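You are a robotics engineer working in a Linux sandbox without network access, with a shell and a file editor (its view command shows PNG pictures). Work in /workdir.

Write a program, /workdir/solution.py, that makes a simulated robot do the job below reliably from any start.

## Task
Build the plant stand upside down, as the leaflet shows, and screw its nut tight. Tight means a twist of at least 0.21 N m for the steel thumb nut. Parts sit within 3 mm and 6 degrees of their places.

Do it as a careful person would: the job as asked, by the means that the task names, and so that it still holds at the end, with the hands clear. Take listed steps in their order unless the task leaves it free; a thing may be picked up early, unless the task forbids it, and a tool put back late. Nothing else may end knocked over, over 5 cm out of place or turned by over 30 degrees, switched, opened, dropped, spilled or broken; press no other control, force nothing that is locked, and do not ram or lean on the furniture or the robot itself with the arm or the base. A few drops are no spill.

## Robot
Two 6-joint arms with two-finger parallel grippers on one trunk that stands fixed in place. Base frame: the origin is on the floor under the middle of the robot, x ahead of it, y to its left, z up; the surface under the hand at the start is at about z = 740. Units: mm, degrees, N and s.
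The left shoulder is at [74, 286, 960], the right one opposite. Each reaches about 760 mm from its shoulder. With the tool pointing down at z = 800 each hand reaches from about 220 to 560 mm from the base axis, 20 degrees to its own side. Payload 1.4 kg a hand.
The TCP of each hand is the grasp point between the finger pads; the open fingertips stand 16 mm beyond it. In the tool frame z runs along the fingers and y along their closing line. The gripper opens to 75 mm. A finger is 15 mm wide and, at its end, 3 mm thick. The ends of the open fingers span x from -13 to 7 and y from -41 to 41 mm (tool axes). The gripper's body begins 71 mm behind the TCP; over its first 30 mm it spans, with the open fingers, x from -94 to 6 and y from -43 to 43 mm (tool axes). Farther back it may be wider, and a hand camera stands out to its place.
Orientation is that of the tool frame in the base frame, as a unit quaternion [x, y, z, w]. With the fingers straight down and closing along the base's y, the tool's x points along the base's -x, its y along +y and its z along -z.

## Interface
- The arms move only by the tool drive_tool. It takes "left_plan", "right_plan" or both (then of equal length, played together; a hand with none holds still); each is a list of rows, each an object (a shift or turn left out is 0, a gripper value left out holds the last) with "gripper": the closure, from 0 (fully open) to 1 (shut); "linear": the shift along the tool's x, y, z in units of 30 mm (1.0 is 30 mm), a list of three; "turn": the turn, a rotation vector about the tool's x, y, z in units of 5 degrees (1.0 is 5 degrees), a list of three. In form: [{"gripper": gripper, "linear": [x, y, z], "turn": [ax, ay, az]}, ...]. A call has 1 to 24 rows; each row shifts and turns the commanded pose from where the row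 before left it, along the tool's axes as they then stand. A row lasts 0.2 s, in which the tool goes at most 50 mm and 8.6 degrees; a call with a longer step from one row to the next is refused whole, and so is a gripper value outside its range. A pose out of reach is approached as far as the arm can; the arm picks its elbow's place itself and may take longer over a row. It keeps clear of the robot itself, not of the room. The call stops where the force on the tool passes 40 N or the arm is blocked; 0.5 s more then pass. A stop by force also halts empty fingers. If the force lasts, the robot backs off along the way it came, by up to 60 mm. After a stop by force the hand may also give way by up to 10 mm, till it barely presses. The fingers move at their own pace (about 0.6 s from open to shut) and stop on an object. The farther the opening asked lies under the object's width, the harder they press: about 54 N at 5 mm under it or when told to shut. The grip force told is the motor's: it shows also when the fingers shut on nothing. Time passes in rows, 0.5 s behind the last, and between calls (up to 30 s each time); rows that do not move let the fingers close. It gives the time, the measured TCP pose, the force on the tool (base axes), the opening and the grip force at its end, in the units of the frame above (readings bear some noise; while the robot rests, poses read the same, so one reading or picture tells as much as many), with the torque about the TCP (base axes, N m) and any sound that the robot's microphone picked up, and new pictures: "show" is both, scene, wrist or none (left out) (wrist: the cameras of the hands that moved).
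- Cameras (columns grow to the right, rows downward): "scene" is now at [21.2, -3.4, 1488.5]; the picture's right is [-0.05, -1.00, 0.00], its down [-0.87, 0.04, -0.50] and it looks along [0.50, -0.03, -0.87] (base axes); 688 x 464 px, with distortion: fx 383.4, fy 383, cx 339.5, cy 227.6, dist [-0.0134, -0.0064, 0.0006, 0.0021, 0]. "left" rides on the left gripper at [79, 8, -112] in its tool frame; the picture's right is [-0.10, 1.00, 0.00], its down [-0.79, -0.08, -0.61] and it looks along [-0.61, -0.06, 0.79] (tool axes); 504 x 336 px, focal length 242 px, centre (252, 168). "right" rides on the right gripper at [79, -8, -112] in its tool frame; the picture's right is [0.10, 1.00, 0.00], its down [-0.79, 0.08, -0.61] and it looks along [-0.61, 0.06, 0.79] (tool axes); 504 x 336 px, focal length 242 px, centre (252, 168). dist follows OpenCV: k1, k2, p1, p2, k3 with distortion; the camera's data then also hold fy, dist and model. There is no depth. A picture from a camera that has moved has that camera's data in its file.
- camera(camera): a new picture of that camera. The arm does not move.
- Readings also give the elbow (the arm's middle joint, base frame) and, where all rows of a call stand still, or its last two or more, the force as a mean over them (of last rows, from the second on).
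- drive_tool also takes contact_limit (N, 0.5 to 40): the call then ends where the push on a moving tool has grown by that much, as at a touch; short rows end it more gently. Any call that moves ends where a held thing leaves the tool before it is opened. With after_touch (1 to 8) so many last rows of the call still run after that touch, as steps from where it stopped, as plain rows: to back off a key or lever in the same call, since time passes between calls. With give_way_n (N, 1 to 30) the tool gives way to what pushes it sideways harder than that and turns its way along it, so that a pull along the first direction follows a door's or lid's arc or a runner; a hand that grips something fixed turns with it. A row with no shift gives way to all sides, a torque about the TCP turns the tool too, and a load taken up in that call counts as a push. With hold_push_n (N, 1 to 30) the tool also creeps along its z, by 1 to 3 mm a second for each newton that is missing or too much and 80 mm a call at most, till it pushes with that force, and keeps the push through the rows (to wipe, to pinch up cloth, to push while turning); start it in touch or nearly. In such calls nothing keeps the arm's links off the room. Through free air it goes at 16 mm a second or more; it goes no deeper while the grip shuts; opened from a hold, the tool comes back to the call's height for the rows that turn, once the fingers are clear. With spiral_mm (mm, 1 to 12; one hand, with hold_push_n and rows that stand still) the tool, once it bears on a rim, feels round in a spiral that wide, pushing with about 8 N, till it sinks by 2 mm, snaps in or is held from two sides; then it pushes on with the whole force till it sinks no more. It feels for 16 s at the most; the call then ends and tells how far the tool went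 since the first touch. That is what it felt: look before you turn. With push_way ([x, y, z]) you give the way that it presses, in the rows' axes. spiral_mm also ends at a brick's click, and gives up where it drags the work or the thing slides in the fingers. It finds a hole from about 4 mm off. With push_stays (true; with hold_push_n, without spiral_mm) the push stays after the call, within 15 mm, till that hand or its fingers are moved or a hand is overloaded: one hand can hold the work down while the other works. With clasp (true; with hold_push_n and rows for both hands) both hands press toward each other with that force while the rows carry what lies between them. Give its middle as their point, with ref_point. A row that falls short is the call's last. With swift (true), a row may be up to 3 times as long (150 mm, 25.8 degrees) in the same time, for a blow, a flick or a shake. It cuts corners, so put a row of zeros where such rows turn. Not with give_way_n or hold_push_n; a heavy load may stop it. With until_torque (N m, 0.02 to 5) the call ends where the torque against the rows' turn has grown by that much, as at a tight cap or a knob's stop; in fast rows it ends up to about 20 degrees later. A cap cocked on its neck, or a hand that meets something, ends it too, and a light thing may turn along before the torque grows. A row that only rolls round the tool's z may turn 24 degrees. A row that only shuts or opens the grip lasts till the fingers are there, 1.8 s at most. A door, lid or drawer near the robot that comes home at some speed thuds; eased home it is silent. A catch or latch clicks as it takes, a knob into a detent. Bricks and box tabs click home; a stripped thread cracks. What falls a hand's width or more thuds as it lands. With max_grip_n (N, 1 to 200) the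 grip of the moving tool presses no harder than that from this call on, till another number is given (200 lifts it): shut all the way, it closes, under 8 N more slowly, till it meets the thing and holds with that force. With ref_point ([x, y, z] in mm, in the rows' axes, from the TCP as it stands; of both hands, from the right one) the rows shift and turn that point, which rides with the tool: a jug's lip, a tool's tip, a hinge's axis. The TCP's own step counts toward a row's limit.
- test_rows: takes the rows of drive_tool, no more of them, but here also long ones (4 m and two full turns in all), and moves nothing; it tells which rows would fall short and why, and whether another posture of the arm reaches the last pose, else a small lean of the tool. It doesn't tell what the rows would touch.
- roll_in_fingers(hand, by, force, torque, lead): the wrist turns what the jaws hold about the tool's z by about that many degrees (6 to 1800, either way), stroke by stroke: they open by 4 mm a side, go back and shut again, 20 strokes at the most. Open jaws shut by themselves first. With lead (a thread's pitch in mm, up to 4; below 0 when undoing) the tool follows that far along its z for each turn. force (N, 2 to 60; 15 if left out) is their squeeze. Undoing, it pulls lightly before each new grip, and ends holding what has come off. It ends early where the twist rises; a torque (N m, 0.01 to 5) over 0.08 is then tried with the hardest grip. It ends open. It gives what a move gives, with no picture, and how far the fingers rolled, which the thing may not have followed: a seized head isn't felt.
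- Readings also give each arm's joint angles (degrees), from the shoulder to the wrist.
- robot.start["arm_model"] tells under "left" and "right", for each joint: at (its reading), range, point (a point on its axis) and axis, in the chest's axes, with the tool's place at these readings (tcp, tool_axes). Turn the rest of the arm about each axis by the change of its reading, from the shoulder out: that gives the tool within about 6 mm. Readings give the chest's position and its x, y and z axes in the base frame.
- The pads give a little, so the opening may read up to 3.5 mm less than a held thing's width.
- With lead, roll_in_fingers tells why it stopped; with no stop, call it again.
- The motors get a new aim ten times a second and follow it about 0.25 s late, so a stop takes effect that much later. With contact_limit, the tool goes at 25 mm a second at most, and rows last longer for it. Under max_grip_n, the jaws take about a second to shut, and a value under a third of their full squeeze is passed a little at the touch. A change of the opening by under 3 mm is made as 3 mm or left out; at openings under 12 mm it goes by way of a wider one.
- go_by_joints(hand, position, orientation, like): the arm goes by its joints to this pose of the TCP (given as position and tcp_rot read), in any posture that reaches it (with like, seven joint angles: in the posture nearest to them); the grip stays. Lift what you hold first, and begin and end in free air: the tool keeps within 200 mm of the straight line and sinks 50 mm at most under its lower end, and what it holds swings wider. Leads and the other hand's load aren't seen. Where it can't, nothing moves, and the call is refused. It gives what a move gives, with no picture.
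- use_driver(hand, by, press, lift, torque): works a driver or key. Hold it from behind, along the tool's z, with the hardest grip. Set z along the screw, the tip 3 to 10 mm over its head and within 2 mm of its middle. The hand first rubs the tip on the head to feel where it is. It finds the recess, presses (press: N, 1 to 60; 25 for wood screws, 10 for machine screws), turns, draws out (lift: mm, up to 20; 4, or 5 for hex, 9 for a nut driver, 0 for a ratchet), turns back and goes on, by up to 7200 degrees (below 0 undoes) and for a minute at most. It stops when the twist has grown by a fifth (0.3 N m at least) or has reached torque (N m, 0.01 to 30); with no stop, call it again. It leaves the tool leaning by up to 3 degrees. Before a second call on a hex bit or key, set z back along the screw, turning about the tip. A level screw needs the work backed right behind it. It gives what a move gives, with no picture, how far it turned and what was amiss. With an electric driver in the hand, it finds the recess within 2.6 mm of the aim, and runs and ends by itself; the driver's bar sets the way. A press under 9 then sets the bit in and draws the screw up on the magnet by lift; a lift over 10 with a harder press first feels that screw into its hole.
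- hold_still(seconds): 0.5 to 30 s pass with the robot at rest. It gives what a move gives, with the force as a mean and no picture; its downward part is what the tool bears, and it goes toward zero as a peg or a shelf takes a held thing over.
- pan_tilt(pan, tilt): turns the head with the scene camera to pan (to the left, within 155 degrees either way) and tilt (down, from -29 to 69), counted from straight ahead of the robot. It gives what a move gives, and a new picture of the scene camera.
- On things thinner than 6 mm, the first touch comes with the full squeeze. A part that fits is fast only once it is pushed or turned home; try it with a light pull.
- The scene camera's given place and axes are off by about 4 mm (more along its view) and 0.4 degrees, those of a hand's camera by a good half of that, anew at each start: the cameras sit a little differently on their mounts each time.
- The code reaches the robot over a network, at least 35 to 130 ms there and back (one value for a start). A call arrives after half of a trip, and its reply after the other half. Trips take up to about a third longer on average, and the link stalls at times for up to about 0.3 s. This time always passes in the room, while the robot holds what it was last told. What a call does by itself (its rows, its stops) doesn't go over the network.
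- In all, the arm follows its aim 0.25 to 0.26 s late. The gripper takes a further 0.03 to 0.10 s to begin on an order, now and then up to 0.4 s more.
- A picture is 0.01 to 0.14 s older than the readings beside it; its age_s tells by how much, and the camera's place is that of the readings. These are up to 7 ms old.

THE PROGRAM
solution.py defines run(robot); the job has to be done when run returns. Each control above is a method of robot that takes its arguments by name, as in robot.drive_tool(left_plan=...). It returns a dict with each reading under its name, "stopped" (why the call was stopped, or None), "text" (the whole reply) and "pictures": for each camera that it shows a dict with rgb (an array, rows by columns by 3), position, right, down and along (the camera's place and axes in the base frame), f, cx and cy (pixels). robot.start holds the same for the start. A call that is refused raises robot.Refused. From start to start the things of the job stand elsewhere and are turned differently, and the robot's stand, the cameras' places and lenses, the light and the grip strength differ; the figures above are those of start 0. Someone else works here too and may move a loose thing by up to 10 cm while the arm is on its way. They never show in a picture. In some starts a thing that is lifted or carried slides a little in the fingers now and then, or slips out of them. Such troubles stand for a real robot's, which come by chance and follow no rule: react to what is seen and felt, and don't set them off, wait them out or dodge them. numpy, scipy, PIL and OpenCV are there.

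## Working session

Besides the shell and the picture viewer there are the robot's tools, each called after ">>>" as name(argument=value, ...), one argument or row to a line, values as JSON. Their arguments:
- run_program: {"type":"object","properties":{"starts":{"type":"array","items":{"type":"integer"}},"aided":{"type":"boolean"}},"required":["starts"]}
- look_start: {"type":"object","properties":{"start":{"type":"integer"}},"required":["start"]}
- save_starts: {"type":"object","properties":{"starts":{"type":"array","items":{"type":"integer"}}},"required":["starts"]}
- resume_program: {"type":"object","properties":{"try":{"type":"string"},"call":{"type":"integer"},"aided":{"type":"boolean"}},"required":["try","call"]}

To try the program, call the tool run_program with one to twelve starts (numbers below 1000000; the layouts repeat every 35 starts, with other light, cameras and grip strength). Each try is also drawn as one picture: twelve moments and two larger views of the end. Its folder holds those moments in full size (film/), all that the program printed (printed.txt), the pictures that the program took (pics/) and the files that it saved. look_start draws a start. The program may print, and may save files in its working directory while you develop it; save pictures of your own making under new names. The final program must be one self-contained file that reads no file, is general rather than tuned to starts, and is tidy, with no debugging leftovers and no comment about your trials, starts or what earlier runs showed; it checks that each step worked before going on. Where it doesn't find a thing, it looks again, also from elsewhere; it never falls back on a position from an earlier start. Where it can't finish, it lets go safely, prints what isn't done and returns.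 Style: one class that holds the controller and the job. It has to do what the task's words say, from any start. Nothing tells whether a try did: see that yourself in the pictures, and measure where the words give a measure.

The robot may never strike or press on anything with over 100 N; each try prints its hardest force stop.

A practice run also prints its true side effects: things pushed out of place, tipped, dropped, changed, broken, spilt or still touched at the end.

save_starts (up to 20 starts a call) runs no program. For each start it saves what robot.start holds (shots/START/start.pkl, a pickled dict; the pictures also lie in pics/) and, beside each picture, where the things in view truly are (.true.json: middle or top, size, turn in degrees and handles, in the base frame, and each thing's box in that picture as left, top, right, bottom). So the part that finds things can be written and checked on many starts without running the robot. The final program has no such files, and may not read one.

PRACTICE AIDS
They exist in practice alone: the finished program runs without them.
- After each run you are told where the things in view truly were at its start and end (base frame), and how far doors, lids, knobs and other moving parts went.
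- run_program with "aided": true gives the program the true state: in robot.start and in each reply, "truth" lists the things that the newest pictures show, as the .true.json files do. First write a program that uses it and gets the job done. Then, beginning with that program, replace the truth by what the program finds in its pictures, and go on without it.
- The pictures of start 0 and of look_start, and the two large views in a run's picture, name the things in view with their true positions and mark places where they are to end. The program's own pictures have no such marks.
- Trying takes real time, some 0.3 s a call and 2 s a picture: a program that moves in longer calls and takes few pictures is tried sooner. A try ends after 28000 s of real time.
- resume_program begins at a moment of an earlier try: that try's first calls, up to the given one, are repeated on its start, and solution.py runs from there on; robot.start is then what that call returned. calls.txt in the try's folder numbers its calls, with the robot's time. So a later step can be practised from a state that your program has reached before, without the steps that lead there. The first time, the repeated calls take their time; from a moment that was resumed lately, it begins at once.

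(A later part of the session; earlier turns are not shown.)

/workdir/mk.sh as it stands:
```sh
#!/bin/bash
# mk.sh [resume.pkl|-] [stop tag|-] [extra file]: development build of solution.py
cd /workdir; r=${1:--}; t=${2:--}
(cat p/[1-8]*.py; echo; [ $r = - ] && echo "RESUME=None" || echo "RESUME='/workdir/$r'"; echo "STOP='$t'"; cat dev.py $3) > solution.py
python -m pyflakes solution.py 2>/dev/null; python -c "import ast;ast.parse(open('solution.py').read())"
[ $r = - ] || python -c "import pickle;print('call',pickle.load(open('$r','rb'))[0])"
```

>>> run_program(
  starts=[245,246,247,248,249,250,251,252,253,254,255,256],
)

```text
start 245: the program ran to its end; ended at 949 s after 673 calls; force stops 0; side effects: none; picture: runs/038_start245/film.png
truly, at the start (base frame, mm): round stand top middle [475.0, -70.0, 839.0], turned -90.0 degrees; maple cleat middle [290.0, -24.0, 761.0], turned -125.0 degrees; turned pillar middle [392.0, 184.0, 815.0], turned 80.0 degrees; curved walnut leg middle [459.0, -240.0, 810.0], turned 0.0 degrees; curved walnut leg middle [459.0, -296.0, 810.0], turned 0.0 degrees; curved walnut leg middle [459.0, -352.0, 810.0], turned 0.0 degrees; curved walnut leg middle [459.0, -408.0, 810.0], turned 0.0 degrees; brass leg plate middle [538.0, 86.0, 758.0], turned -5.0 degrees; steel thumb nut middle [360.0, 305.0, 760.0], turned -73.0 degrees; leg holder middle [434.0, -324.0, 768.0], turned -90.0 degrees; plant stand board middle [435.0, -70.0, 746.0], turned -90.0 degrees; pillar holder middle [515.0, 220.0, 763.0], turned -90.0 degrees
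truly, at the end (base frame, mm): round stand top middle [370.0, -7.0, 839.0], turned 27.0 degrees; maple cleat middle [371.0, -7.0, 777.0], turned -153.0 degrees; turned pillar middle [371.0, -7.0, 833.0], turned -154.0 degrees; curved walnut leg middle [343.0, 51.0, 904.0], turned 116.0 degrees; curved walnut leg middle [313.0, -36.0, 904.0], turned -154.0 degrees; curved walnut leg middle [429.0, 21.0, 904.0], turned 26.0 degrees; curved walnut leg middle [399.0, -66.0, 904.0], turned -64.0 degrees; brass leg plate middle [370.0, -8.0, 903.0], turned -41.0 degrees; steel thumb nut middle [370.0, -7.0, 917.0], turned -158.0 degrees; leg holder middle [434.0, -324.0, 768.0], turned -90.0 degrees; pillar holder middle [515.0, 220.0, 763.0], turned -90.0 degrees
The stand is built, and its nut took a twist of 0.38 N m.

start 246: the program ran to its end; ended at 854 s after 693 calls; force stops 0; side effects: none; picture: runs/038_start246/film.png
truly, at the start (base frame, mm): round stand top middle [527.0, -132.0, 839.0], turned -89.0 degrees; maple cleat middle [362.0, -39.0, 761.0], turned -89.0 degrees; turned pillar middle [495.0, 291.0, 803.0], turned 13.0 degrees; curved walnut leg middle [514.0, -303.0, 810.0], turned 1.0 degrees; curved walnut leg middle [514.0, -359.0, 810.0], turned 1.0 degrees; curved walnut leg middle [515.0, -415.0, 810.0], turned 1.0 degrees; curved walnut leg middle [516.0, -471.0, 810.0], turned 1.0 degrees; brass leg plate middle [588.0, 36.0, 758.0], turned -110.0 degrees; steel thumb nut middle [467.0, 123.0, 760.0], turned -59.0 degrees; leg holder middle [490.0, -387.0, 768.0], turned -89.0 degrees; pillar holder middle [563.0, 158.0, 763.0], turned -89.0 degrees
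truly, at the end (base frame, mm): round stand top middle [412.0, -106.0, 839.0], turned 76.0 degrees; maple cleat middle [412.0, -106.0, 777.0], turned 76.0 degrees; turned pillar middle [412.0, -106.0, 833.0], turned 164.0 degrees; curved walnut leg middle [394.0, -168.0, 904.0], turned -106.0 degrees; curved walnut leg middle [350.0, -88.0, 904.0], turned 164.0 degrees; curved walnut leg middle [474.0, -123.0, 904.0], turned -16.0 degrees; curved walnut leg middle [430.0, -43.0, 904.0], turned 74.0 degrees; brass leg plate middle [412.0, -106.0, 903.0], turned -136.0 degrees; steel thumb nut middle [412.0, -106.0, 917.0], turned 125.0 degrees; leg holder middle [490.0, -386.0, 768.0], turned -89.0 degrees
The stand is built, and its nut took a twist of 0.36 N m.

start 247: the program ran to its end; ended at 973 s after 697 calls; force stops 0; side effects: none; picture: runs/038_start247/film.png
truly, at the start (base frame, mm): round stand top middle [408.0, 170.0, 839.0], turned 179.0 degrees; maple cleat middle [322.0, 342.0, 761.0], turned 107.0 degrees; turned pillar middle [523.0, 404.0, 815.0], turned -72.0 degrees; curved walnut leg middle [502.0, -141.0, 810.0], turned 0.0 degrees; curved walnut leg middle [502.0, -197.0, 810.0], turned 0.0 degrees; curved walnut leg middle [502.0, -253.0, 810.0], turned 0.0 degrees; curved walnut leg middle [502.0, -309.0, 810.0], turned 0.0 degrees; brass leg plate middle [549.0, 199.0, 758.0], turned -90.0 degrees; steel thumb nut middle [423.0, 411.0, 760.0], turned -17.0 degrees; leg holder middle [477.0, -225.0, 768.0], turned -90.0 degrees; pillar holder middle [559.0, 319.0, 763.0], turned -90.0 degrees; plant stand board middle [478.0, 29.0, 746.0], turned -90.0 degrees
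truly, at the end (base frame, mm): round stand top middle [377.0, 11.0, 839.0], turned -18.0 degrees; maple cleat middle [377.0, 10.0, 777.0], turned -18.0 degrees; turned pillar middle [377.0, 10.0, 833.0], turned -19.0 degrees; curved walnut leg middle [316.0, 32.0, 904.0], turned 161.0 degrees; curved walnut leg middle [356.0, -51.0, 904.0], turned -109.0 degrees; curved walnut leg middle [438.0, -11.0, 904.0], turned -20.0 degrees; curved walnut leg middle [398.0, 71.0, 904.0], turned 71.0 degrees; brass leg plate middle [377.0, 11.0, 903.0], turned -150.0 degrees; steel thumb nut middle [377.0, 11.0, 917.0], turned 162.0 degrees; leg holder middle [477.0, -225.0, 768.0], turned -90.0 degrees; pillar holder middle [559.0, 319.0, 763.0], turned -90.0 degrees
The stand is built, and its nut took a twist of 0.36 N m.

start 248: the program ran to its end; ended at 909 s after 639 calls; force stops 0; side effects: none; picture: runs/038_start248/film.png
truly, at the start (base frame, mm): round stand top middle [309.0, -13.0, 839.0], turned 109.0 degrees; maple cleat middle [234.0, 193.0, 761.0], turned 6.0 degrees; turned pillar middle [424.0, 371.0, 815.0], turned 72.0 degrees; curved walnut leg middle [417.0, -175.0, 810.0], turned 3.0 degrees; curved walnut leg middle [421.0, -231.0, 810.0], turned 3.0 degrees; curved walnut leg middle [424.0, -287.0, 810.0], turned 3.0 degrees; curved walnut leg middle [427.0, -343.0, 810.0], turned 3.0 degrees; brass leg plate middle [521.0, 17.0, 758.0], turned 66.0 degrees; steel thumb nut middle [269.0, 338.0, 760.0], turned -119.0 degrees; leg holder middle [397.0, -260.0, 768.0], turned -87.0 degrees; plant stand board middle [383.0, -7.0, 746.0], turned -87.0 degrees; pillar holder middle [446.0, 287.0, 763.0], turned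 -87.0 degrees; plant stand leaflet middle [695.0, -27.0, 873.0], turned -89.0 degrees
truly, at the end (base frame, mm): round stand top middle [318.0, 0.0, 839.0], turned -82.0 degrees; maple cleat middle [319.0, 0.0, 777.0], turned -82.0 degrees; turned pillar middle [319.0, 0.0, 833.0], turned -84.0 degrees; curved walnut leg middle [255.0, -7.0, 904.0], turned -174.0 degrees; curved walnut leg middle [325.0, -65.0, 904.0], turned -84.0 degrees; curved walnut leg middle [383.0, 6.0, 904.0], turned 6.0 degrees; curved walnut leg middle [312.0, 64.0, 904.0], turned 96.0 degrees; brass leg plate middle [319.0, 0.0, 903.0], turned -22.0 degrees; steel thumb nut middle [318.0, 0.0, 917.0], turned 36.0 degrees; leg holder middle [397.0, -260.0, 768.0], turned -87.0 degrees; pillar holder middle [446.0, 288.0, 763.0], turned -87.0 degrees
The stand is built, and its nut took a twist of 0.35 N m.

start 249: the program ran to its end; ended at 1005 s after 733 calls; force stops 0; side effects: none; picture: runs/038_start249/film.png
truly, at the start (base frame, mm): round stand top middle [425.0, 80.0, 839.0], turned -90.0 degrees; maple cleat middle [264.0, 267.0, 761.0], turned -180.0 degrees; turned pillar middle [347.0, 347.0, 775.0], turned 10.0 degrees; curved walnut leg middle [409.0, -90.0, 810.0], turned 0.0 degrees; curved walnut leg middle [409.0, -146.0, 810.0], turned 0.0 degrees; curved walnut leg middle [409.0, -202.0, 810.0], turned 0.0 degrees; curved walnut leg middle [409.0, -258.0, 810.0], turned 0.0 degrees; brass leg plate middle [533.0, 266.0, 758.0], turned -85.0 degrees; steel thumb nut middle [396.0, 496.0, 748.0], turned -96.0 degrees; plant stand board middle [385.0, 80.0, 746.0], turned -90.0 degrees; pillar holder middle [465.0, 370.0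, 763.0], turned -90.0 degrees; leg holder middle [384.0, -174.0, 768.0], turned -90.0 degrees; plant stand leaflet middle [685.0, 55.0, 873.0], turned -89.0 degrees
truly, at the end (base frame, mm): round stand top middle [279.0, 46.0, 839.0], turned 75.0 degrees; maple cleat middle [280.0, 46.0, 777.0], turned 75.0 degrees; turned pillar middle [280.0, 46.0, 833.0], turned -106.0 degrees; curved walnut leg middle [218.0, 63.0, 904.0], turned 164.0 degrees; curved walnut leg middle [262.0, -16.0, 904.0], turned -106.0 degrees; curved walnut leg middle [342.0, 28.0, 904.0], turned -16.0 degrees; curved walnut leg middle [298.0, 108.0, 904.0], turned 74.0 degrees; brass leg plate middle [280.0, 46.0, 903.0], turned 179.0 degrees; steel thumb nut middle [279.0, 46.0, 917.0], turned -74.0 degrees; pillar holder middle [465.0, 370.0, 763.0], turned -90.0 degrees; leg holder middle [384.0, -174.0, 768.0], turned -90.0 degrees
The stand is built, and its nut took a twist of 0.36 N m.

start 250: the program ran to its end; ended at 870 s after 622 calls; force stops 0; side effects: none; picture: runs/038_start250/film.png
truly, at the start (base frame, mm): round stand top middle [525.0, 80.0, 839.0], turned -90.0 degrees; maple cleat middle [399.0, 293.0, 761.0], turned 29.0 degrees; turned pillar middle [598.0, 449.0, 815.0], turned 134.0 degrees; curved walnut leg middle [509.0, -90.0, 810.0], turned 0.0 degrees; curved walnut leg middle [509.0, -146.0, 810.0], turned 0.0 degrees; curved walnut leg middle [509.0, -202.0, 810.0], turned 0.0 degrees; curved walnut leg middle [509.0, -258.0, 810.0], turned 0.0 degrees; brass leg plate middle [605.0, 246.0, 758.0], turned -56.0 degrees; steel thumb nut middle [510.0, 496.0, 748.0], turned -80.0 degrees; plant stand board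 middle [485.0, 80.0, 746.0], turned -90.0 degrees; leg holder middle [484.0, -174.0, 768.0], turned -90.0 degrees; pillar holder middle [565.0, 370.0, 763.0], turned -90.0 degrees
truly, at the end (base frame, mm): round stand top middle [372.0, 34.0, 839.0], turned 89.0 degrees; maple cleat middle [371.0, 33.0, 777.0], turned 89.0 degrees; turned pillar middle [371.0, 33.0, 833.0], turned -93.0 degrees; curved walnut leg middle [368.0, -31.0, 904.0], turned -93.0 degrees; curved walnut leg middle [307.0, 36.0, 904.0], turned 177.0 degrees; curved walnut leg middle [436.0, 30.0, 904.0], turned -3.0 degrees; curved walnut leg middle [374.0, 98.0, 904.0], turned 87.0 degrees; brass leg plate middle [372.0, 34.0, 903.0], turned -156.0 degrees; steel thumb nut middle [372.0, 34.0, 917.0], turned 84.0 degrees; pillar holder middle [565.0, 370.0, 763.0], turned -90.0 degrees; leg holder middle [484.0, -174.0, 768.0], turned -90.0 degrees
The stand is built, and its nut took a twist of 0.38 N m.

start 251: the program ran to its end; ended at 908 s after 638 calls; force stops 0; side effects: none; picture: runs/038_start251/film.png
truly, at the start (base frame, mm): round stand top middle [428.0, 40.0, 839.0], turned -90.0 degrees; maple cleat middle [289.0, 216.0, 761.0], turned -114.0 degrees; turned pillar middle [456.0, 553.0, 763.0], turned 60.0 degrees; curved walnut leg middle [411.0, -129.0, 810.0], turned 0.0 degrees; curved walnut leg middle [410.0, -185.0, 810.0], turned 0.0 degrees; curved walnut leg middle [410.0, -241.0, 810.0], turned 0.0 degrees; curved walnut leg middle [409.0, -297.0, 810.0], turned 0.0 degrees; brass leg plate middle [498.0, 219.0, 758.0], turned 63.0 degrees; steel thumb nut middle [264.0, 382.0, 760.0], turned -124.0 degrees; plant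 stand board middle [388.0, 41.0, 746.0], turned -90.0 degrees; leg holder middle [385.0, -213.0, 768.0], turned -90.0 degrees; pillar holder middle [470.0, 330.0, 763.0], turned -90.0 degrees; plant stand leaflet middle [689.0, 116.0, 873.0], turned -89.0 degrees
truly, at the end (base frame, mm): round stand top middle [295.0, 21.0, 839.0], turned 93.0 degrees; maple cleat middle [295.0, 21.0, 777.0], turned 93.0 degrees; turned pillar middle [295.0, 21.0, 833.0], turned 90.0 degrees; curved walnut leg middle [230.0, 21.0, 904.0], turned -180.0 degrees; curved walnut leg middle [295.0, -44.0, 904.0], turned -90.0 degrees; curved walnut leg middle [359.0, 22.0, 904.0], turned 0.0 degrees; curved walnut leg middle [294.0, 86.0, 904.0], turned 90.0 degrees; brass leg plate middle [295.0, 22.0, 903.0], turned 4.0 degrees; steel thumb nut middle [295.0, 21.0, 917.0], turned 158.0 degrees; pillar holder middle [470.0, 330.0, 763.0], turned -90.0 degrees; leg holder middle [385.0, -213.0, 768.0], turned -90.0 degrees
The stand is built, and its nut took a twist of 0.34 N m.

start 252: the program ran to its end; ended at 880 s after 639 calls; force stops 0; side effects: none; picture: runs/038_start252/film.png
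truly, at the start (base frame, mm): round stand top middle [529.0, -15.0, 839.0], turned -89.0 degrees; maple cleat middle [353.0, 108.0, 761.0], turned -96.0 degrees; turned pillar middle [376.0, 335.0, 815.0], turned 36.0 degrees; curved walnut leg middle [517.0, -186.0, 810.0], turned 1.0 degrees; curved walnut leg middle [518.0, -242.0, 810.0], turned 1.0 degrees; curved walnut leg middle [519.0, -298.0, 810.0], turned 1.0 degrees; curved walnut leg middle [520.0, -354.0, 810.0], turned 1.0 degrees; brass leg plate middle [537.0, 134.0, 758.0], turned -21.0 degrees; steel thumb nut middle [355.0, 242.0, 760.0], turned 82.0 degrees; plant stand board middle [489.0, -16.0, 746.0], turned -89.0 degrees; pillar holder middle [564.0, 275.0, 763.0], turned -89.0 degrees; leg holder middle [493.0, -270.0, 768.0], turned -89.0 degrees
truly, at the end (base frame, mm): round stand top middle [389.0, -39.0, 839.0], turned 113.0 degrees; maple cleat middle [389.0, -38.0, 777.0], turned 112.0 degrees; turned pillar middle [389.0, -38.0, 833.0], turned -159.0 degrees; curved walnut leg middle [412.0, -98.0, 904.0], turned -69.0 degrees; curved walnut leg middle [329.0, -61.0, 904.0], turned -159.0 degrees; curved walnut leg middle [450.0, -15.0, 904.0], turned 21.0 degrees; curved walnut leg middle [366.0, 22.0, 904.0], turned 111.0 degrees; brass leg plate middle [389.0, -38.0, 903.0], turned -136.0 degrees; steel thumb nut middle [389.0, -39.0, 917.0], turned -105.0 degrees; leg holder middle [493.0, -270.0, 768.0], turned -89.0 degrees
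The stand is built, and its nut took a twist of 0.37 N m.

start 253: the program ran to its end; ended at 896 s after 702 calls; force stops 0; side effects: none; picture: runs/038_start253/film.png
truly, at the start (base frame, mm): round stand top middle [475.0, -20.0, 839.0], turned -90.0 degrees; maple cleat middle [331.0, 53.0, 761.0], turned -68.0 degrees; turned pillar middle [444.0, 390.0, 769.0], turned 45.0 degrees; curved walnut leg middle [459.0, -190.0, 810.0], turned 0.0 degrees; curved walnut leg middle [459.0, -246.0, 810.0], turned 0.0 degrees; curved walnut leg middle [459.0, -302.0, 810.0], turned 0.0 degrees; curved walnut leg middle [459.0, -358.0, 810.0], turned 0.0 degrees; brass leg plate middle [541.0, 133.0, 758.0], turned 80.0 degrees; steel thumb nut middle [553.0, 357.0, 760.0], turned 43.0 degrees; plant stand board middle [435.0, -20.0, 746.0], turned -90.0 degrees; pillar holder middle [515.0, 270.0, 763.0], turned -90.0 degrees; leg holder middle [434.0, -274.0, 768.0], turned -90.0 degrees
truly, at the end (base frame, mm): round stand top middle [354.0, -4.0, 839.0], turned 42.0 degrees; maple cleat middle [354.0, -4.0, 777.0], turned 42.0 degrees; turned pillar middle [354.0, -4.0, 833.0], turned -50.0 degrees; curved walnut leg middle [305.0, -46.0, 904.0], turned -140.0 degrees; curved walnut leg middle [313.0, 46.0, 904.0], turned 130.0 degrees; curved walnut leg middle [404.0, 38.0, 904.0], turned 40.0 degrees; curved walnut leg middle [396.0, -53.0, 904.0], turned -50.0 degrees; brass leg plate middle [354.0, -3.0, 903.0], turned 46.0 degrees; steel thumb nut middle [354.0, -4.0, 917.0], turned -76.0 degrees; leg holder middle [434.0, -274.0, 768.0], turned -90.0 degrees; pillar holder middle [515.0, 270.0, 763.0], turned -90.0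 degrees
The stand is built, and its nut took a twist of 0.35 N m.

start 254: the program ran to its end; ended at 970 s after 714 calls; force stops 0; side effects: none; picture: runs/038_start254/film.png
truly, at the start (base frame, mm): round stand top middle [530.0, 42.0, 839.0], turned -89.0 degrees; maple cleat middle [370.0, 214.0, 761.0], turned -163.0 degrees; turned pillar middle [693.0, 370.0, 764.0], turned -84.0 degrees; curved walnut leg middle [517.0, -128.0, 810.0], turned 1.0 degrees; curved walnut leg middle [518.0, -184.0, 810.0], turned 1.0 degrees; curved walnut leg middle [518.0, -240.0, 810.0], turned 1.0 degrees; curved walnut leg middle [519.0, -296.0, 810.0], turned 1.0 degrees; brass leg plate middle [618.0, 181.0, 758.0], turned -13.0 degrees; steel thumb nut middle [396.0, 284.0, 760.0], turned -103.0 degrees; plant stand board middle [490.0, 42.0, 746.0], turned -89.0 degrees; leg holder middle [493.0, -212.0, 768.0], turned -89.0 degrees; pillar holder middle [565.0, 333.0, 763.0], turned -89.0 degrees
truly, at the end (base frame, mm): round stand top middle [389.0, 13.0, 839.0], turned 49.0 degrees; maple cleat middle [389.0, 13.0, 777.0], turned 48.0 degrees; turned pillar middle [389.0, 13.0, 833.0], turned 46.0 degrees; curved walnut leg middle [343.0, 58.0, 904.0], turned 136.0 degrees; curved walnut leg middle [344.0, -33.0, 904.0], turned -134.0 degrees; curved walnut leg middle [436.0, -32.0, 904.0], turned -44.0 degrees; curved walnut leg middle [434.0, 60.0, 904.0], turned 46.0 degrees; brass leg plate middle [389.0, 13.0, 903.0], turned -133.0 degrees; steel thumb nut middle [389.0, 13.0, 917.0], turned 89.0 degrees; leg holder middle [493.0, -212.0, 768.0], turned -89.0 degrees; pillar holder middle [565.0, 333.0, 763.0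], turned -89.0 degrees
The stand is built, and its nut took a twist of 0.42 N m.

start 255: the program ran to its end; ended at 848 s after 606 calls; force stops 0; side effects: none; picture: runs/038_start255/film.png
truly, at the start (base frame, mm): round stand top middle [527.0, 0.0, 839.0], turned -92.0 degrees; maple cleat middle [386.0, 100.0, 761.0], turned -74.0 degrees; turned pillar middle [385.0, 288.0, 815.0], turned 26.0 degrees; curved walnut leg middle [506.0, -169.0, 810.0], turned -2.0 degrees; curved walnut leg middle [505.0, -225.0, 810.0], turned -2.0 degrees; curved walnut leg middle [503.0, -281.0, 810.0], turned -2.0 degrees; curved walnut leg middle [502.0, -337.0, 810.0], turned -2.0 degrees; brass leg plate middle [597.0, 142.0, 758.0], turned -11.0 degrees; plant stand board middle [487.0, 1.0, 746.0], turned -92.0 degrees; leg holder middle [479.0, -253.0, 768.0], turned -92.0 degrees; pillar holder middle [574.0, 289.0, 763.0], turned -92.0 degrees
truly, at the end (base frame, mm): round stand top middle [396.0, 3.0, 839.0], turned 108.0 degrees; maple cleat middle [396.0, 4.0, 777.0], turned 107.0 degrees; turned pillar middle [396.0, 4.0, 833.0], turned -165.0 degrees; curved walnut leg middle [334.0, -13.0, 904.0], turned -165.0 degrees; curved walnut leg middle [413.0, -59.0, 904.0], turned -75.0 degrees; curved walnut leg middle [459.0, 21.0, 904.0], turned 15.0 degrees; curved walnut leg middle [379.0, 66.0, 904.0], turned 105.0 degrees; brass leg plate middle [396.0, 4.0, 903.0], turned -81.0 degrees; steel thumb nut middle [396.0, 3.0, 917.0], turned 89.0 degrees; leg holder middle [479.0, -253.0, 768.0], turned -92.0 degrees
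The stand is built, and its nut took a twist of 0.38 N m.

start 256: the program ran to its end; ended at 965 s after 712 calls; force stops 0; side effects: none; picture: runs/038_start256/film.png
truly, at the start (base frame, mm): round stand top middle [478.0, -74.0, 839.0], turned -89.0 degrees; maple cleat middle [300.0, 53.0, 761.0], turned 83.0 degrees; turned pillar middle [403.0, 374.0, 764.0], turned -179.0 degrees; curved walnut leg middle [465.0, -244.0, 810.0], turned 1.0 degrees; curved walnut leg middle [466.0, -300.0, 810.0], turned 1.0 degrees; curved walnut leg middle [467.0, -356.0, 810.0], turned 1.0 degrees; curved walnut leg middle [468.0, -412.0, 810.0], turned 1.0 degrees; brass leg plate middle [484.0, 114.0, 758.0], turned 43.0 degrees; steel thumb nut middle [428.0, 252.0, 760.0], turned 60.0 degrees; plant stand board middle [438.0, -75.0, 746.0], turned -89.0 degrees; pillar holder middle [513.0, 217.0, 763.0], turned -89.0 degrees; leg holder middle [442.0, -329.0, 768.0], turned -89.0 degrees
truly, at the end (base frame, mm): round stand top middle [351.0, -72.0, 839.0], turned 26.0 degrees; maple cleat middle [351.0, -72.0, 777.0], turned -154.0 degrees; turned pillar middle [351.0, -72.0, 833.0], turned -157.0 degrees; curved walnut leg middle [325.0, -13.0, 904.0], turned 113.0 degrees; curved walnut leg middle [292.0, -98.0, 904.0], turned -157.0 degrees; curved walnut leg middle [410.0, -47.0, 904.0], turned 23.0 degrees; curved walnut leg middle [377.0, -132.0, 904.0], turned -67.0 degrees; brass leg plate middle [350.0, -72.0, 903.0], turned -68.0 degrees; steel thumb nut middle [351.0, -72.0, 917.0], turned -107.0 degrees; leg holder middle [442.0, -328.0, 768.0], turned -89.0 degrees; pillar holder middle [513.0, 217.0, 763.0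], turned -89.0 degrees
The stand is built, and its nut took a twist of 0.40 N m.
```

```bash
cd /workdir; ls runs/038_start245; ls runs/038_start245/film | head -20
```

```text
calls.txt
film
film.png
pics
printed.txt
solution.py
00_0s.png
01_33s.png
02_77s.png
03_112s.png
04_166s.png
05_235s.png
06_296s.png
07_417s.png
08_576s.png
09_714s.png
10_835s.png
11_949s.png
```

View /workdir/runs/038_start249/film.png

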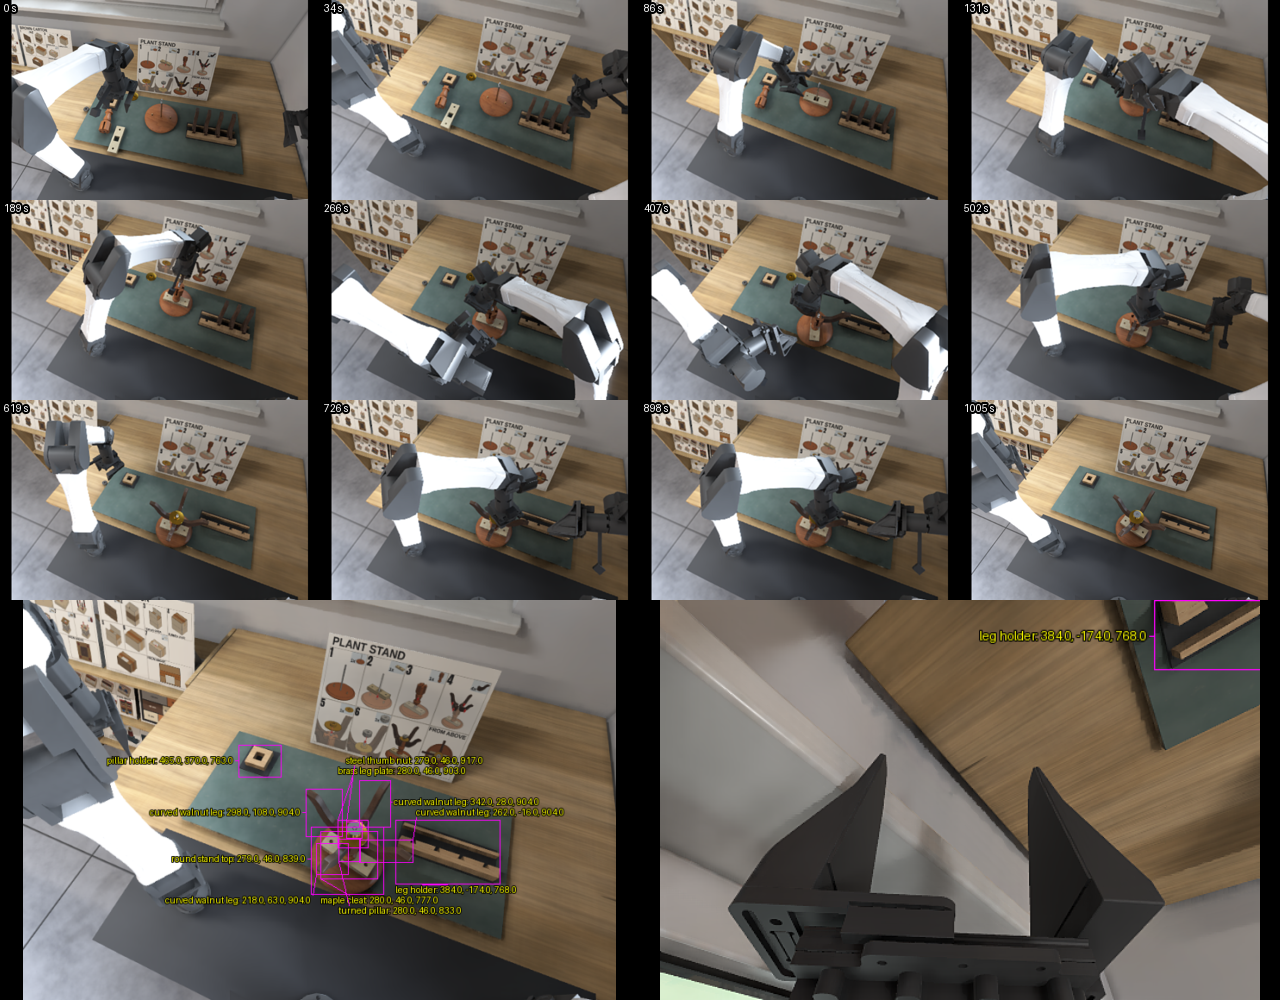

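```bash
cd /workdir; ./mk.sh
```

```text
(no output)
```

>>> run_program(
  starts=[257,258,259,260,261,262,263,264,265,266,267,268],
)

```text
start 257: the program ran to its end; ended at 658 s after 467 calls; force stops 0; side effects: none; picture: runs/039_start257/film.png
truly, at the start (base frame, mm): round stand top middle [525.0, 30.0, 839.0], turned -90.0 degrees; maple cleat middle [359.0, 234.0, 761.0], turned -1.0 degrees; turned pillar middle [585.0, 199.0, 775.0], turned 87.0 degrees; curved walnut leg middle [509.0, -140.0, 810.0], turned 0.0 degrees; curved walnut leg middle [509.0, -196.0, 810.0], turned 0.0 degrees; curved walnut leg middle [509.0, -252.0, 810.0], turned 0.0 degrees; curved walnut leg middle [509.0, -308.0, 810.0], turned 0.0 degrees; brass leg plate middle [630.0, 193.0, 758.0], turned 65.0 degrees; steel thumb nut middle [502.0, 418.0, 760.0], turned 40.0 degrees; plant stand board middle [485.0, 30.0, 746.0], turned -90.0 degrees; leg holder middle [484.0, -224.0, 768.0], turned -90.0 degrees; pillar holder middle [565.0, 320.0, 763.0], turned -90.0 degrees
truly, at the end (base frame, mm): round stand top middle [372.0, -13.0, 839.0], turned 89.0 degrees; maple cleat middle [372.0, -14.0, 777.0], turned -91.0 degrees; turned pillar middle [372.0, -14.0, 833.0], turned -90.0 degrees; curved walnut leg middle [372.0, -78.0, 904.0], turned -90.0 degrees; curved walnut leg middle [308.0, -13.0, 904.0], turned 180.0 degrees; curved walnut leg middle [437.0, -14.0, 904.0], turned 0.0 degrees; curved walnut leg middle [373.0, 51.0, 904.0], turned 90.0 degrees; brass leg plate middle [630.0, 193.0, 758.0], turned 66.0 degrees; steel thumb nut middle [502.0, 418.0, 760.0], turned 40.0 degrees; leg holder middle [484.0, -224.0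, 768.0], turned -90.0 degrees; pillar holder middle [565.0, 320.0, 763.0], turned -90.0 degrees
Stopped: the plate cannot be grasped where it lies. Not fitted: plate, nut. The nut is not tight.
fitted ['cleat', 'pillar', 'leg1', 'leg2', 'leg3', 'leg4'] real 839s cpu 90s

start 258: the program ran to its end; ended at 990 s after 745 calls; force stops 0; side effects: none; picture: runs/039_start258/film.png
truly, at the start (base frame, mm): round stand top middle [528.0, -14.0, 839.0], turned -90.0 degrees; maple cleat middle [329.0, 152.0, 761.0], turned -82.0 degrees; turned pillar middle [529.0, 342.0, 815.0], turned -54.0 degrees; curved walnut leg middle [513.0, -184.0, 810.0], turned 0.0 degrees; curved walnut leg middle [513.0, -240.0, 810.0], turned 0.0 degrees; curved walnut leg middle [513.0, -296.0, 810.0], turned 0.0 degrees; curved walnut leg middle [513.0, -352.0, 810.0], turned 0.0 degrees; brass leg plate middle [601.0, 126.0, 758.0], turned -114.0 degrees; steel thumb nut middle [417.0, 383.0, 760.0], turned -77.0 degrees; pillar holder middle [568.0, 276.0, 763.0], turned -90.0 degrees; leg holder middle [488.0, -268.0, 768.0], turned -90.0 degrees; plant stand board middle [488.0, -14.0, 746.0], turned -90.0 degrees
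truly, at the end (base frame, mm): round stand top middle [379.0, -36.0, 839.0], turned 93.0 degrees; maple cleat middle [379.0, -35.0, 777.0], turned 92.0 degrees; turned pillar middle [379.0, -35.0, 833.0], turned 90.0 degrees; curved walnut leg middle [379.0, -100.0, 904.0], turned -90.0 degrees; curved walnut leg middle [314.0, -36.0, 904.0], turned -180.0 degrees; curved walnut leg middle [443.0, -35.0, 904.0], turned 0.0 degrees; curved walnut leg middle [378.0, 29.0, 904.0], turned 90.0 degrees; brass leg plate middle [379.0, -36.0, 903.0], turned 164.0 degrees; steel thumb nut middle [379.0, -36.0, 917.0], turned 163.0 degrees; leg holder middle [488.0, -269.0, 768.0], turned -90.0 degrees
The stand is built, and its nut took a twist of 0.41 N m.
fitted ['cleat', 'pillar', 'leg1', 'leg2', 'leg3', 'leg4', 'plate', 'nut'] real 1446s cpu 96s

start 259: the program ran to its end; ended at 908 s after 622 calls; force stops 0; side effects: none; picture: runs/039_start259/film.png
truly, at the start (base frame, mm): round stand top middle [343.0, -124.0, 839.0], turned 104.0 degrees; maple cleat middle [371.0, 101.0, 761.0], turned 136.0 degrees; turned pillar middle [459.0, 377.0, 763.0], turned -96.0 degrees; curved walnut leg middle [453.0, -276.0, 810.0], turned 0.0 degrees; curved walnut leg middle [453.0, -332.0, 810.0], turned 0.0 degrees; curved walnut leg middle [453.0, -388.0, 810.0], turned 0.0 degrees; curved walnut leg middle [453.0, -444.0, 810.0], turned 0.0 degrees; brass leg plate middle [504.0, -115.0, 758.0], turned -10.0 degrees; steel thumb nut middle [302.0, 282.0, 760.0], turned -157.0 degrees; leg holder middle [428.0, -360.0, 768.0], turned -90.0 degrees; pillar holder middle [509.0, 184.0, 763.0], turned -90.0 degrees; plant stand board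 middle [429.0, -106.0, 746.0], turned -90.0 degrees
truly, at the end (base frame, mm): round stand top middle [349.0, -52.0, 839.0], turned 34.0 degrees; maple cleat middle [349.0, -51.0, 777.0], turned 34.0 degrees; turned pillar middle [349.0, -51.0, 833.0], turned 33.0 degrees; curved walnut leg middle [384.0, -106.0, 904.0], turned -57.0 degrees; curved walnut leg middle [404.0, -16.0, 904.0], turned 33.0 degrees; curved walnut leg middle [295.0, -86.0, 904.0], turned -147.0 degrees; curved walnut leg middle [314.0, 3.0, 904.0], turned 123.0 degrees; brass leg plate middle [349.0, -52.0, 903.0], turned -8.0 degrees; steel thumb nut middle [349.0, -52.0, 917.0], turned 18.0 degrees; leg holder middle [428.0, -360.0, 768.0], turned -90.0 degrees
The stand is built, and its nut took a twist of 0.36 N m.
fitted ['cleat', 'pillar', 'leg1', 'leg2', 'leg3', 'leg4', 'plate', 'nut'] real 1415s cpu 98s

start 260: the program ran to its end; ended at 945 s after 645 calls; force stops 0; side effects: none; picture: runs/039_start260/film.png
truly, at the start (base frame, mm): round stand top middle [427.0, 59.0, 839.0], turned -90.0 degrees; maple cleat middle [250.0, 271.0, 761.0], turned -104.0 degrees; turned pillar middle [472.0, 452.0, 815.0], turned -59.0 degrees; curved walnut leg middle [413.0, -111.0, 810.0], turned 0.0 degrees; curved walnut leg middle [413.0, -167.0, 810.0], turned 0.0 degrees; curved walnut leg middle [414.0, -223.0, 810.0], turned 0.0 degrees; curved walnut leg middle [414.0, -279.0, 810.0], turned 0.0 degrees; brass leg plate middle [456.0, 230.0, 758.0], turned -90.0 degrees; steel thumb nut middle [336.0, 437.0, 760.0], turned -95.0 degrees; pillar holder middle [465.0, 350.0, 763.0], turned -90.0 degrees; plant stand board middle [387.0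, 59.0, 746.0], turned -90.0 degrees; leg holder middle [388.0, -195.0, 768.0], turned -90.0 degrees; plant stand leaflet middle [681.0, 156.0, 873.0], turned -95.0 degrees
truly, at the end (base frame, mm): round stand top middle [299.0, 32.0, 839.0], turned 67.0 degrees; maple cleat middle [299.0, 32.0, 777.0], turned 67.0 degrees; turned pillar middle [299.0, 32.0, 833.0], turned 65.0 degrees; curved walnut leg middle [241.0, 60.0, 904.0], turned 155.0 degrees; curved walnut leg middle [272.0, -26.0, 904.0], turned -115.0 degrees; curved walnut leg middle [358.0, 5.0, 904.0], turned -25.0 degrees; curved walnut leg middle [327.0, 91.0, 904.0], turned 65.0 degrees; brass leg plate middle [299.0, 33.0, 903.0], turned 161.0 degrees; steel thumb nut middle [299.0, 32.0, 917.0], turned -129.0 degrees; pillar holder middle [465.0, 350.0, 763.0], turned -90.0 degrees; leg holder middle [389.0, -194.0, 768.0], turned -90.0 degrees
The stand is built, and its nut took a twist of 0.42 N m.
fitted ['cleat', 'pillar', 'leg1', 'leg2', 'leg3', 'leg4', 'plate', 'nut'] real 1405s cpu 107s

start 261: the program ran to its end; ended at 943 s after 656 calls; force stops 0; side effects: none; picture: runs/039_start261/film.png
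truly, at the start (base frame, mm): round stand top middle [346.0, 9.0, 839.0], turned -66.0 degrees; maple cleat middle [280.0, 302.0, 761.0], turned -92.0 degrees; turned pillar middle [448.0, 350.0, 815.0], turned 87.0 degrees; curved walnut leg middle [453.0, -170.0, 810.0], turned -1.0 degrees; curved walnut leg middle [452.0, -226.0, 810.0], turned -1.0 degrees; curved walnut leg middle [452.0, -282.0, 810.0], turned -1.0 degrees; curved walnut leg middle [451.0, -338.0, 810.0], turned -1.0 degrees; brass leg plate middle [543.0, -77.0, 758.0], turned 18.0 degrees; steel thumb nut middle [360.0, 379.0, 760.0], turned 30.0 degrees; leg holder middle [427.0, -253.0, 768.0], turned -91.0 degrees; plant stand board middle [431.0, 1.0, 746.0], turned -91.0 degrees; pillar holder middle [515.0, 290.0, 763.0], turned -91.0 degrees
truly, at the end (base frame, mm): round stand top middle [348.0, 9.0, 839.0], turned 91.0 degrees; maple cleat middle [348.0, 10.0, 777.0], turned 91.0 degrees; turned pillar middle [348.0, 10.0, 833.0], turned -180.0 degrees; curved walnut leg middle [349.0, -55.0, 904.0], turned -90.0 degrees; curved walnut leg middle [284.0, 9.0, 904.0], turned -180.0 degrees; curved walnut leg middle [413.0, 10.0, 904.0], turned 0.0 degrees; curved walnut leg middle [348.0, 74.0, 904.0], turned 90.0 degrees; brass leg plate middle [347.0, 10.0, 903.0], turned -39.0 degrees; steel thumb nut middle [348.0, 9.0, 918.0], turned 153.0 degrees; leg holder middle [427.0, -253.0, 768.0], turned -91.0 degrees; pillar holder middle [515.0, 290.0, 763.0], turned -91.0 degrees
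The stand is built, and its nut took a twist of 0.42 N m.
fitted ['cleat', 'pillar', 'leg1', 'leg2', 'leg3', 'leg4', 'plate', 'nut'] real 1428s cpu 111s

start 262: the program ran to its end; ended at 962 s after 799 calls; force stops 0; side effects: none; picture: runs/039_start262/film.png
truly, at the start (base frame, mm): round stand top middle [525.0, 40.0, 839.0], turned -87.0 degrees; maple cleat middle [361.0, 205.0, 761.0], turned 122.0 degrees; turned pillar middle [602.0, 395.0, 815.0], turned 132.0 degrees; curved walnut leg middle [517.0, -130.0, 810.0], turned 3.0 degrees; curved walnut leg middle [519.0, -186.0, 810.0], turned 3.0 degrees; curved walnut leg middle [522.0, -242.0, 810.0], turned 3.0 degrees; curved walnut leg middle [524.0, -298.0, 810.0], turned 3.0 degrees; brass leg plate middle [582.0, 204.0, 758.0], turned -92.0 degrees; steel thumb nut middle [369.0, 402.0, 760.0], turned -29.0 degrees; plant stand board middle [485.0, 38.0, 746.0], turned -87.0 degrees; leg holder middle [495.0, -215.0, 768.0], turned -87.0 degrees; pillar holder middle [552.0, 332.0, 763.0], turned -87.0 degrees
truly, at the end (base frame, mm): round stand top middle [365.0, 3.0, 839.0], turned 59.0 degrees; maple cleat middle [366.0, 3.0, 777.0], turned -121.0 degrees; turned pillar middle [366.0, 3.0, 833.0], turned -123.0 degrees; curved walnut leg middle [312.0, 39.0, 904.0], turned 147.0 degrees; curved walnut leg middle [330.0, -51.0, 904.0], turned -123.0 degrees; curved walnut leg middle [401.0, 57.0, 904.0], turned 57.0 degrees; curved walnut leg middle [420.0, -32.0, 904.0], turned -33.0 degrees; brass leg plate middle [365.0, 3.0, 903.0], turned -146.0 degrees; steel thumb nut middle [365.0, 3.0, 917.0], turned 141.0 degrees; leg holder middle [496.0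, -215.0, 768.0], turned -87.0 degrees; pillar holder middle [552.0, 332.0, 763.0], turned -87.0 degrees
The stand is built, and its nut took a twist of 0.43 N m.
fitted ['cleat', 'pillar', 'leg1', 'leg2', 'leg3', 'leg4', 'plate', 'nut'] real 1417s cpu 93s

start 263: the program ran to its end; ended at 955 s after 640 calls; force stops 0; side effects: none; picture: runs/039_start263/film.png
truly, at the start (base frame, mm): round stand top middle [478.0, 45.0, 839.0], turned -89.0 degrees; maple cleat middle [301.0, 223.0, 761.0], turned -3.0 degrees; turned pillar middle [438.0, 403.0, 815.0], turned 157.0 degrees; curved walnut leg middle [467.0, -126.0, 810.0], turned 1.0 degrees; curved walnut leg middle [468.0, -182.0, 810.0], turned 1.0 degrees; curved walnut leg middle [470.0, -238.0, 810.0], turned 1.0 degrees; curved walnut leg middle [471.0, -294.0, 810.0], turned 1.0 degrees; brass leg plate middle [583.0, 179.0, 758.0], turned -89.0 degrees; steel thumb nut middle [310.0, 355.0, 760.0], turned 82.0 degrees; pillar holder middle [511.0, 336.0, 763.0], turned -89.0 degrees; plant stand board middle [438.0, 44.0, 746.0], turned -89.0 degrees; leg holder middle [444.0, -210.0, 768.0], turned -89.0 degrees
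truly, at the end (base frame, mm): round stand top middle [343.0, 23.0, 839.0], turned 94.0 degrees; maple cleat middle [343.0, 22.0, 777.0], turned -86.0 degrees; turned pillar middle [343.0, 22.0, 833.0], turned -88.0 degrees; curved walnut leg middle [346.0, -42.0, 904.0], turned -88.0 degrees; curved walnut leg middle [278.0, 20.0, 904.0], turned -178.0 degrees; curved walnut leg middle [408.0, 25.0, 904.0], turned 2.0 degrees; curved walnut leg middle [340.0, 87.0, 904.0], turned 92.0 degrees; brass leg plate middle [343.0, 23.0, 903.0], turned -177.0 degrees; steel thumb nut middle [343.0, 23.0, 917.0], turned -131.0 degrees; pillar holder middle [511.0, 336.0, 763.0], turned -89.0 degrees; leg holder middle [444.0, -210.0, 768.0], turned -89.0 degrees
The stand is built, and its nut took a twist of 0.38 N m.
fitted ['cleat', 'pillar', 'leg1', 'leg2', 'leg3', 'leg4', 'plate', 'nut'] real 1407s cpu 99s

start 264: the program ran to its end; ended at 902 s after 634 calls; force stops 0; side effects: none; picture: runs/039_start264/film.png
truly, at the start (base frame, mm): round stand top middle [526.0, 23.0, 839.0], turned -89.0 degrees; maple cleat middle [326.0, 75.0, 761.0], turned -95.0 degrees; turned pillar middle [432.0, 356.0, 775.0], turned -74.0 degrees; curved walnut leg middle [513.0, -147.0, 810.0], turned 1.0 degrees; curved walnut leg middle [514.0, -203.0, 810.0], turned 1.0 degrees; curved walnut leg middle [515.0, -259.0, 810.0], turned 1.0 degrees; curved walnut leg middle [516.0, -315.0, 810.0], turned 1.0 degrees; brass leg plate middle [547.0, 179.0, 758.0], turned -23.0 degrees; steel thumb nut middle [439.0, 313.0, 760.0], turned 153.0 degrees; plant stand board middle [486.0, 22.0, 746.0], turned -89.0 degrees; leg holder middle [489.0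, -232.0, 768.0], turned -89.0 degrees
truly, at the end (base frame, mm): round stand top middle [383.0, 0.0, 839.0], turned 78.0 degrees; maple cleat middle [383.0, 1.0, 777.0], turned 77.0 degrees; turned pillar middle [383.0, 1.0, 833.0], turned 165.0 degrees; curved walnut leg middle [367.0, -62.0, 904.0], turned -105.0 degrees; curved walnut leg middle [321.0, 17.0, 904.0], turned 165.0 degrees; curved walnut leg middle [446.0, -15.0, 904.0], turned -15.0 degrees; curved walnut leg middle [400.0, 63.0, 904.0], turned 75.0 degrees; brass leg plate middle [384.0, 1.0, 903.0], turned -84.0 degrees; steel thumb nut middle [383.0, 0.0, 917.0], turned 80.0 degrees; leg holder middle [489.0, -232.0, 768.0], turned -89.0 degrees; pillar holder middle [561.0, 314.0, 763.0], turned -89.0 degrees
The stand is built, and its nut took a twist of 0.34 N m.
fitted ['cleat', 'pillar', 'leg1', 'leg2', 'leg3', 'leg4', 'plate', 'nut'] real 1328s cpu 92s

start 265: the program ran to its end; ended at 275 s after 85 calls; force stops 0; side effects: none; picture: runs/039_start265/film.png
truly, at the start (base frame, mm): round stand top middle [429.0, -37.0, 839.0], turned -89.0 degrees; maple cleat middle [258.0, 11.0, 761.0], turned -115.0 degrees; turned pillar middle [332.0, 197.0, 775.0], turned 96.0 degrees; curved walnut leg middle [415.0, -207.0, 810.0], turned 1.0 degrees; curved walnut leg middle [415.0, -263.0, 810.0], turned 1.0 degrees; curved walnut leg middle [416.0, -319.0, 810.0], turned 1.0 degrees; curved walnut leg middle [417.0, -375.0, 810.0], turned 1.0 degrees; brass leg plate middle [522.0, 136.0, 758.0], turned 34.0 degrees; steel thumb nut middle [486.0, 331.0, 760.0], turned 20.0 degrees; plant stand board middle [389.0, -37.0, 746.0], turned -89.0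 degrees; leg holder middle [391.0, -291.0, 768.0], turned -89.0 degrees; pillar holder middle [465.0, 254.0, 763.0], turned -89.0 degrees; plant stand leaflet middle [677.0, -42.0, 873.0], turned -90.0 degrees
truly, at the end (base frame, mm): round stand top middle [429.0, -37.0, 839.0], turned -89.0 degrees; maple cleat middle [258.0, 11.0, 761.0], turned -115.0 degrees; turned pillar middle [332.0, 197.0, 775.0], turned 96.0 degrees; curved walnut leg middle [415.0, -207.0, 810.0], turned 1.0 degrees; curved walnut leg middle [415.0, -263.0, 810.0], turned 1.0 degrees; curved walnut leg middle [416.0, -319.0, 810.0], turned 1.0 degrees; curved walnut leg middle [417.0, -375.0, 810.0], turned 1.0 degrees; brass leg plate middle [522.0, 136.0, 758.0], turned 34.0 degrees; steel thumb nut middle [486.0, 331.0, 760.0], turned 20.0 degrees; leg holder middle [391.0, -291.0, 768.0], turned -89.0 degrees; pillar holder middle [465.0, 254.0, 763.0], turned -89.0 degrees
Stopped: the cleat cannot be grasped where it lies. Not fitted: cleat, pillar, leg1, leg2, leg3, leg4, plate, nut. The nut is not tight.
fitted [] real 298s cpu 104s

start 266: the program ran to its end; ended at 795 s after 582 calls; force stops 0; side effects: none; picture: runs/039_start266/film.png
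truly, at the start (base frame, mm): round stand top middle [305.0, -43.0, 839.0], turned -131.0 degrees; maple cleat middle [301.0, 178.0, 761.0], turned -117.0 degrees; turned pillar middle [481.0, 336.0, 815.0], turned 29.0 degrees; curved walnut leg middle [427.0, -217.0, 810.0], turned 0.0 degrees; curved walnut leg middle [427.0, -273.0, 810.0], turned 0.0 degrees; curved walnut leg middle [427.0, -329.0, 810.0], turned 0.0 degrees; curved walnut leg middle [427.0, -385.0, 810.0], turned 0.0 degrees; brass leg plate middle [511.0, 128.0, 758.0], turned 134.0 degrees; steel thumb nut middle [389.0, 211.0, 760.0], turned 154.0 degrees; leg holder middle [402.0, -301.0, 768.0], turned -90.0 degrees; pillar holder middle [483.0, 243.0, 763.0], turned -90.0 degrees
truly, at the end (base frame, mm): round stand top middle [322.0, -32.0, 839.0], turned -58.0 degrees; maple cleat middle [322.0, -32.0, 777.0], turned 122.0 degrees; turned pillar middle [322.0, -32.0, 833.0], turned 120.0 degrees; curved walnut leg middle [289.0, 24.0, 904.0], turned 120.0 degrees; curved walnut leg middle [378.0, 1.0, 904.0], turned 30.0 degrees; curved walnut leg middle [266.0, -65.0, 904.0], turned -150.0 degrees; curved walnut leg middle [355.0, -88.0, 904.0], turned -60.0 degrees; brass leg plate middle [322.0, -32.0, 903.0], turned 76.0 degrees; steel thumb nut middle [322.0, -32.0, 917.0], turned 11.0 degrees; leg holder middle [402.0, -301.0, 768.0], turned -90.0 degrees; pillar holder middle [483.0, 243.0, 763.0], turned -90.0 degrees
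The stand is built, and its nut took a twist of 0.43 N m.
fitted ['cleat', 'pillar', 'leg1', 'leg2', 'leg3', 'leg4', 'plate', 'nut'] real 1248s cpu 83s

start 267: the program ran to its end; ended at 1147 s after 815 calls; force stops 0; side effects: none; picture: runs/039_start267/film.png
truly, at the start (base frame, mm): round stand top middle [525.0, 30.0, 839.0], turned -90.0 degrees; maple cleat middle [374.0, 86.0, 761.0], turned -76.0 degrees; turned pillar middle [542.0, 382.0, 815.0], turned -108.0 degrees; curved walnut leg middle [509.0, -140.0, 810.0], turned 0.0 degrees; curved walnut leg middle [509.0, -196.0, 810.0], turned 0.0 degrees; curved walnut leg middle [509.0, -252.0, 810.0], turned 0.0 degrees; curved walnut leg middle [509.0, -308.0, 810.0], turned 0.0 degrees; brass leg plate middle [614.0, 190.0, 758.0], turned 129.0 degrees; steel thumb nut middle [432.0, 443.0, 752.0], turned 108.0 degrees; leg holder middle [484.0, -224.0, 768.0], turned -90.0 degrees; plant stand board middle [485.0, 30.0, 746.0], turned -90.0 degrees; pillar holder middle [565.0, 320.0, 763.0], turned -90.0 degrees
truly, at the end (base frame, mm): round stand top middle [377.0, -2.0, 839.0], turned 97.0 degrees; maple cleat middle [378.0, -2.0, 777.0], turned 97.0 degrees; turned pillar middle [378.0, -2.0, 833.0], turned 5.0 degrees; curved walnut leg middle [384.0, -67.0, 904.0], turned -85.0 degrees; curved walnut leg middle [314.0, -8.0, 904.0], turned -175.0 degrees; curved walnut leg middle [442.0, 4.0, 904.0], turned 5.0 degrees; curved walnut leg middle [372.0, 62.0, 904.0], turned 95.0 degrees; brass leg plate middle [378.0, -2.0, 903.0], turned 47.0 degrees; steel thumb nut middle [377.0, -2.0, 917.0], turned -121.0 degrees; leg holder middle [484.0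, -224.0, 768.0], turned -90.0 degrees; pillar holder middle [565.0, 320.0, 763.0], turned -90.0 degrees
The stand is built, and its nut took a twist of 0.38 N m.
fitted ['cleat', 'pillar', 'leg1', 'leg2', 'leg3', 'leg4', 'plate', 'nut'] real 1615s cpu 121s

start 268: the program ran to its end; ended at 999 s after 719 calls; force stops 0; side effects: none; picture: runs/039_start268/film.png
truly, at the start (base frame, mm): round stand top middle [530.0, -76.0, 839.0], turned -91.0 degrees; maple cleat middle [371.0, 20.0, 761.0], turned -58.0 degrees; turned pillar middle [452.0, 351.0, 803.0], turned 30.0 degrees; curved walnut leg middle [510.0, -246.0, 810.0], turned -1.0 degrees; curved walnut leg middle [509.0, -302.0, 810.0], turned -1.0 degrees; curved walnut leg middle [508.0, -358.0, 810.0], turned -1.0 degrees; curved walnut leg middle [507.0, -414.0, 810.0], turned -1.0 degrees; brass leg plate middle [625.0, 75.0, 758.0], turned -116.0 degrees; steel thumb nut middle [375.0, 203.0, 760.0], turned -162.0 degrees; pillar holder middle [576.0, 213.0, 763.0], turned -91.0 degrees; plant stand board middle [490.0, -75.0, 746.0], turned -91.0 degrees; leg holder middle [483.0, -329.0, 768.0], turned -91.0 degrees
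truly, at the end (base frame, mm): round stand top middle [403.0, -68.0, 839.0], turned 50.0 degrees; maple cleat middle [403.0, -68.0, 777.0], turned 49.0 degrees; turned pillar middle [403.0, -68.0, 833.0], turned 48.0 degrees; curved walnut leg middle [355.0, -25.0, 904.0], turned 138.0 degrees; curved walnut leg middle [360.0, -116.0, 904.0], turned -132.0 degrees; curved walnut leg middle [446.0, -20.0, 904.0], turned 48.0 degrees; curved walnut leg middle [451.0, -111.0, 904.0], turned -42.0 degrees; brass leg plate middle [403.0, -68.0, 903.0], turned -142.0 degrees; steel thumb nut middle [403.0, -68.0, 917.0], turned 39.0 degrees; leg holder middle [483.0, -329.0, 768.0], turned -91.0 degrees
The stand is built, and its nut took a twist of 0.39 N m.
fitted ['cleat', 'pillar', 'leg1', 'leg2', 'leg3', 'leg4', 'plate', 'nut'] real 1455s cpu 102s
```

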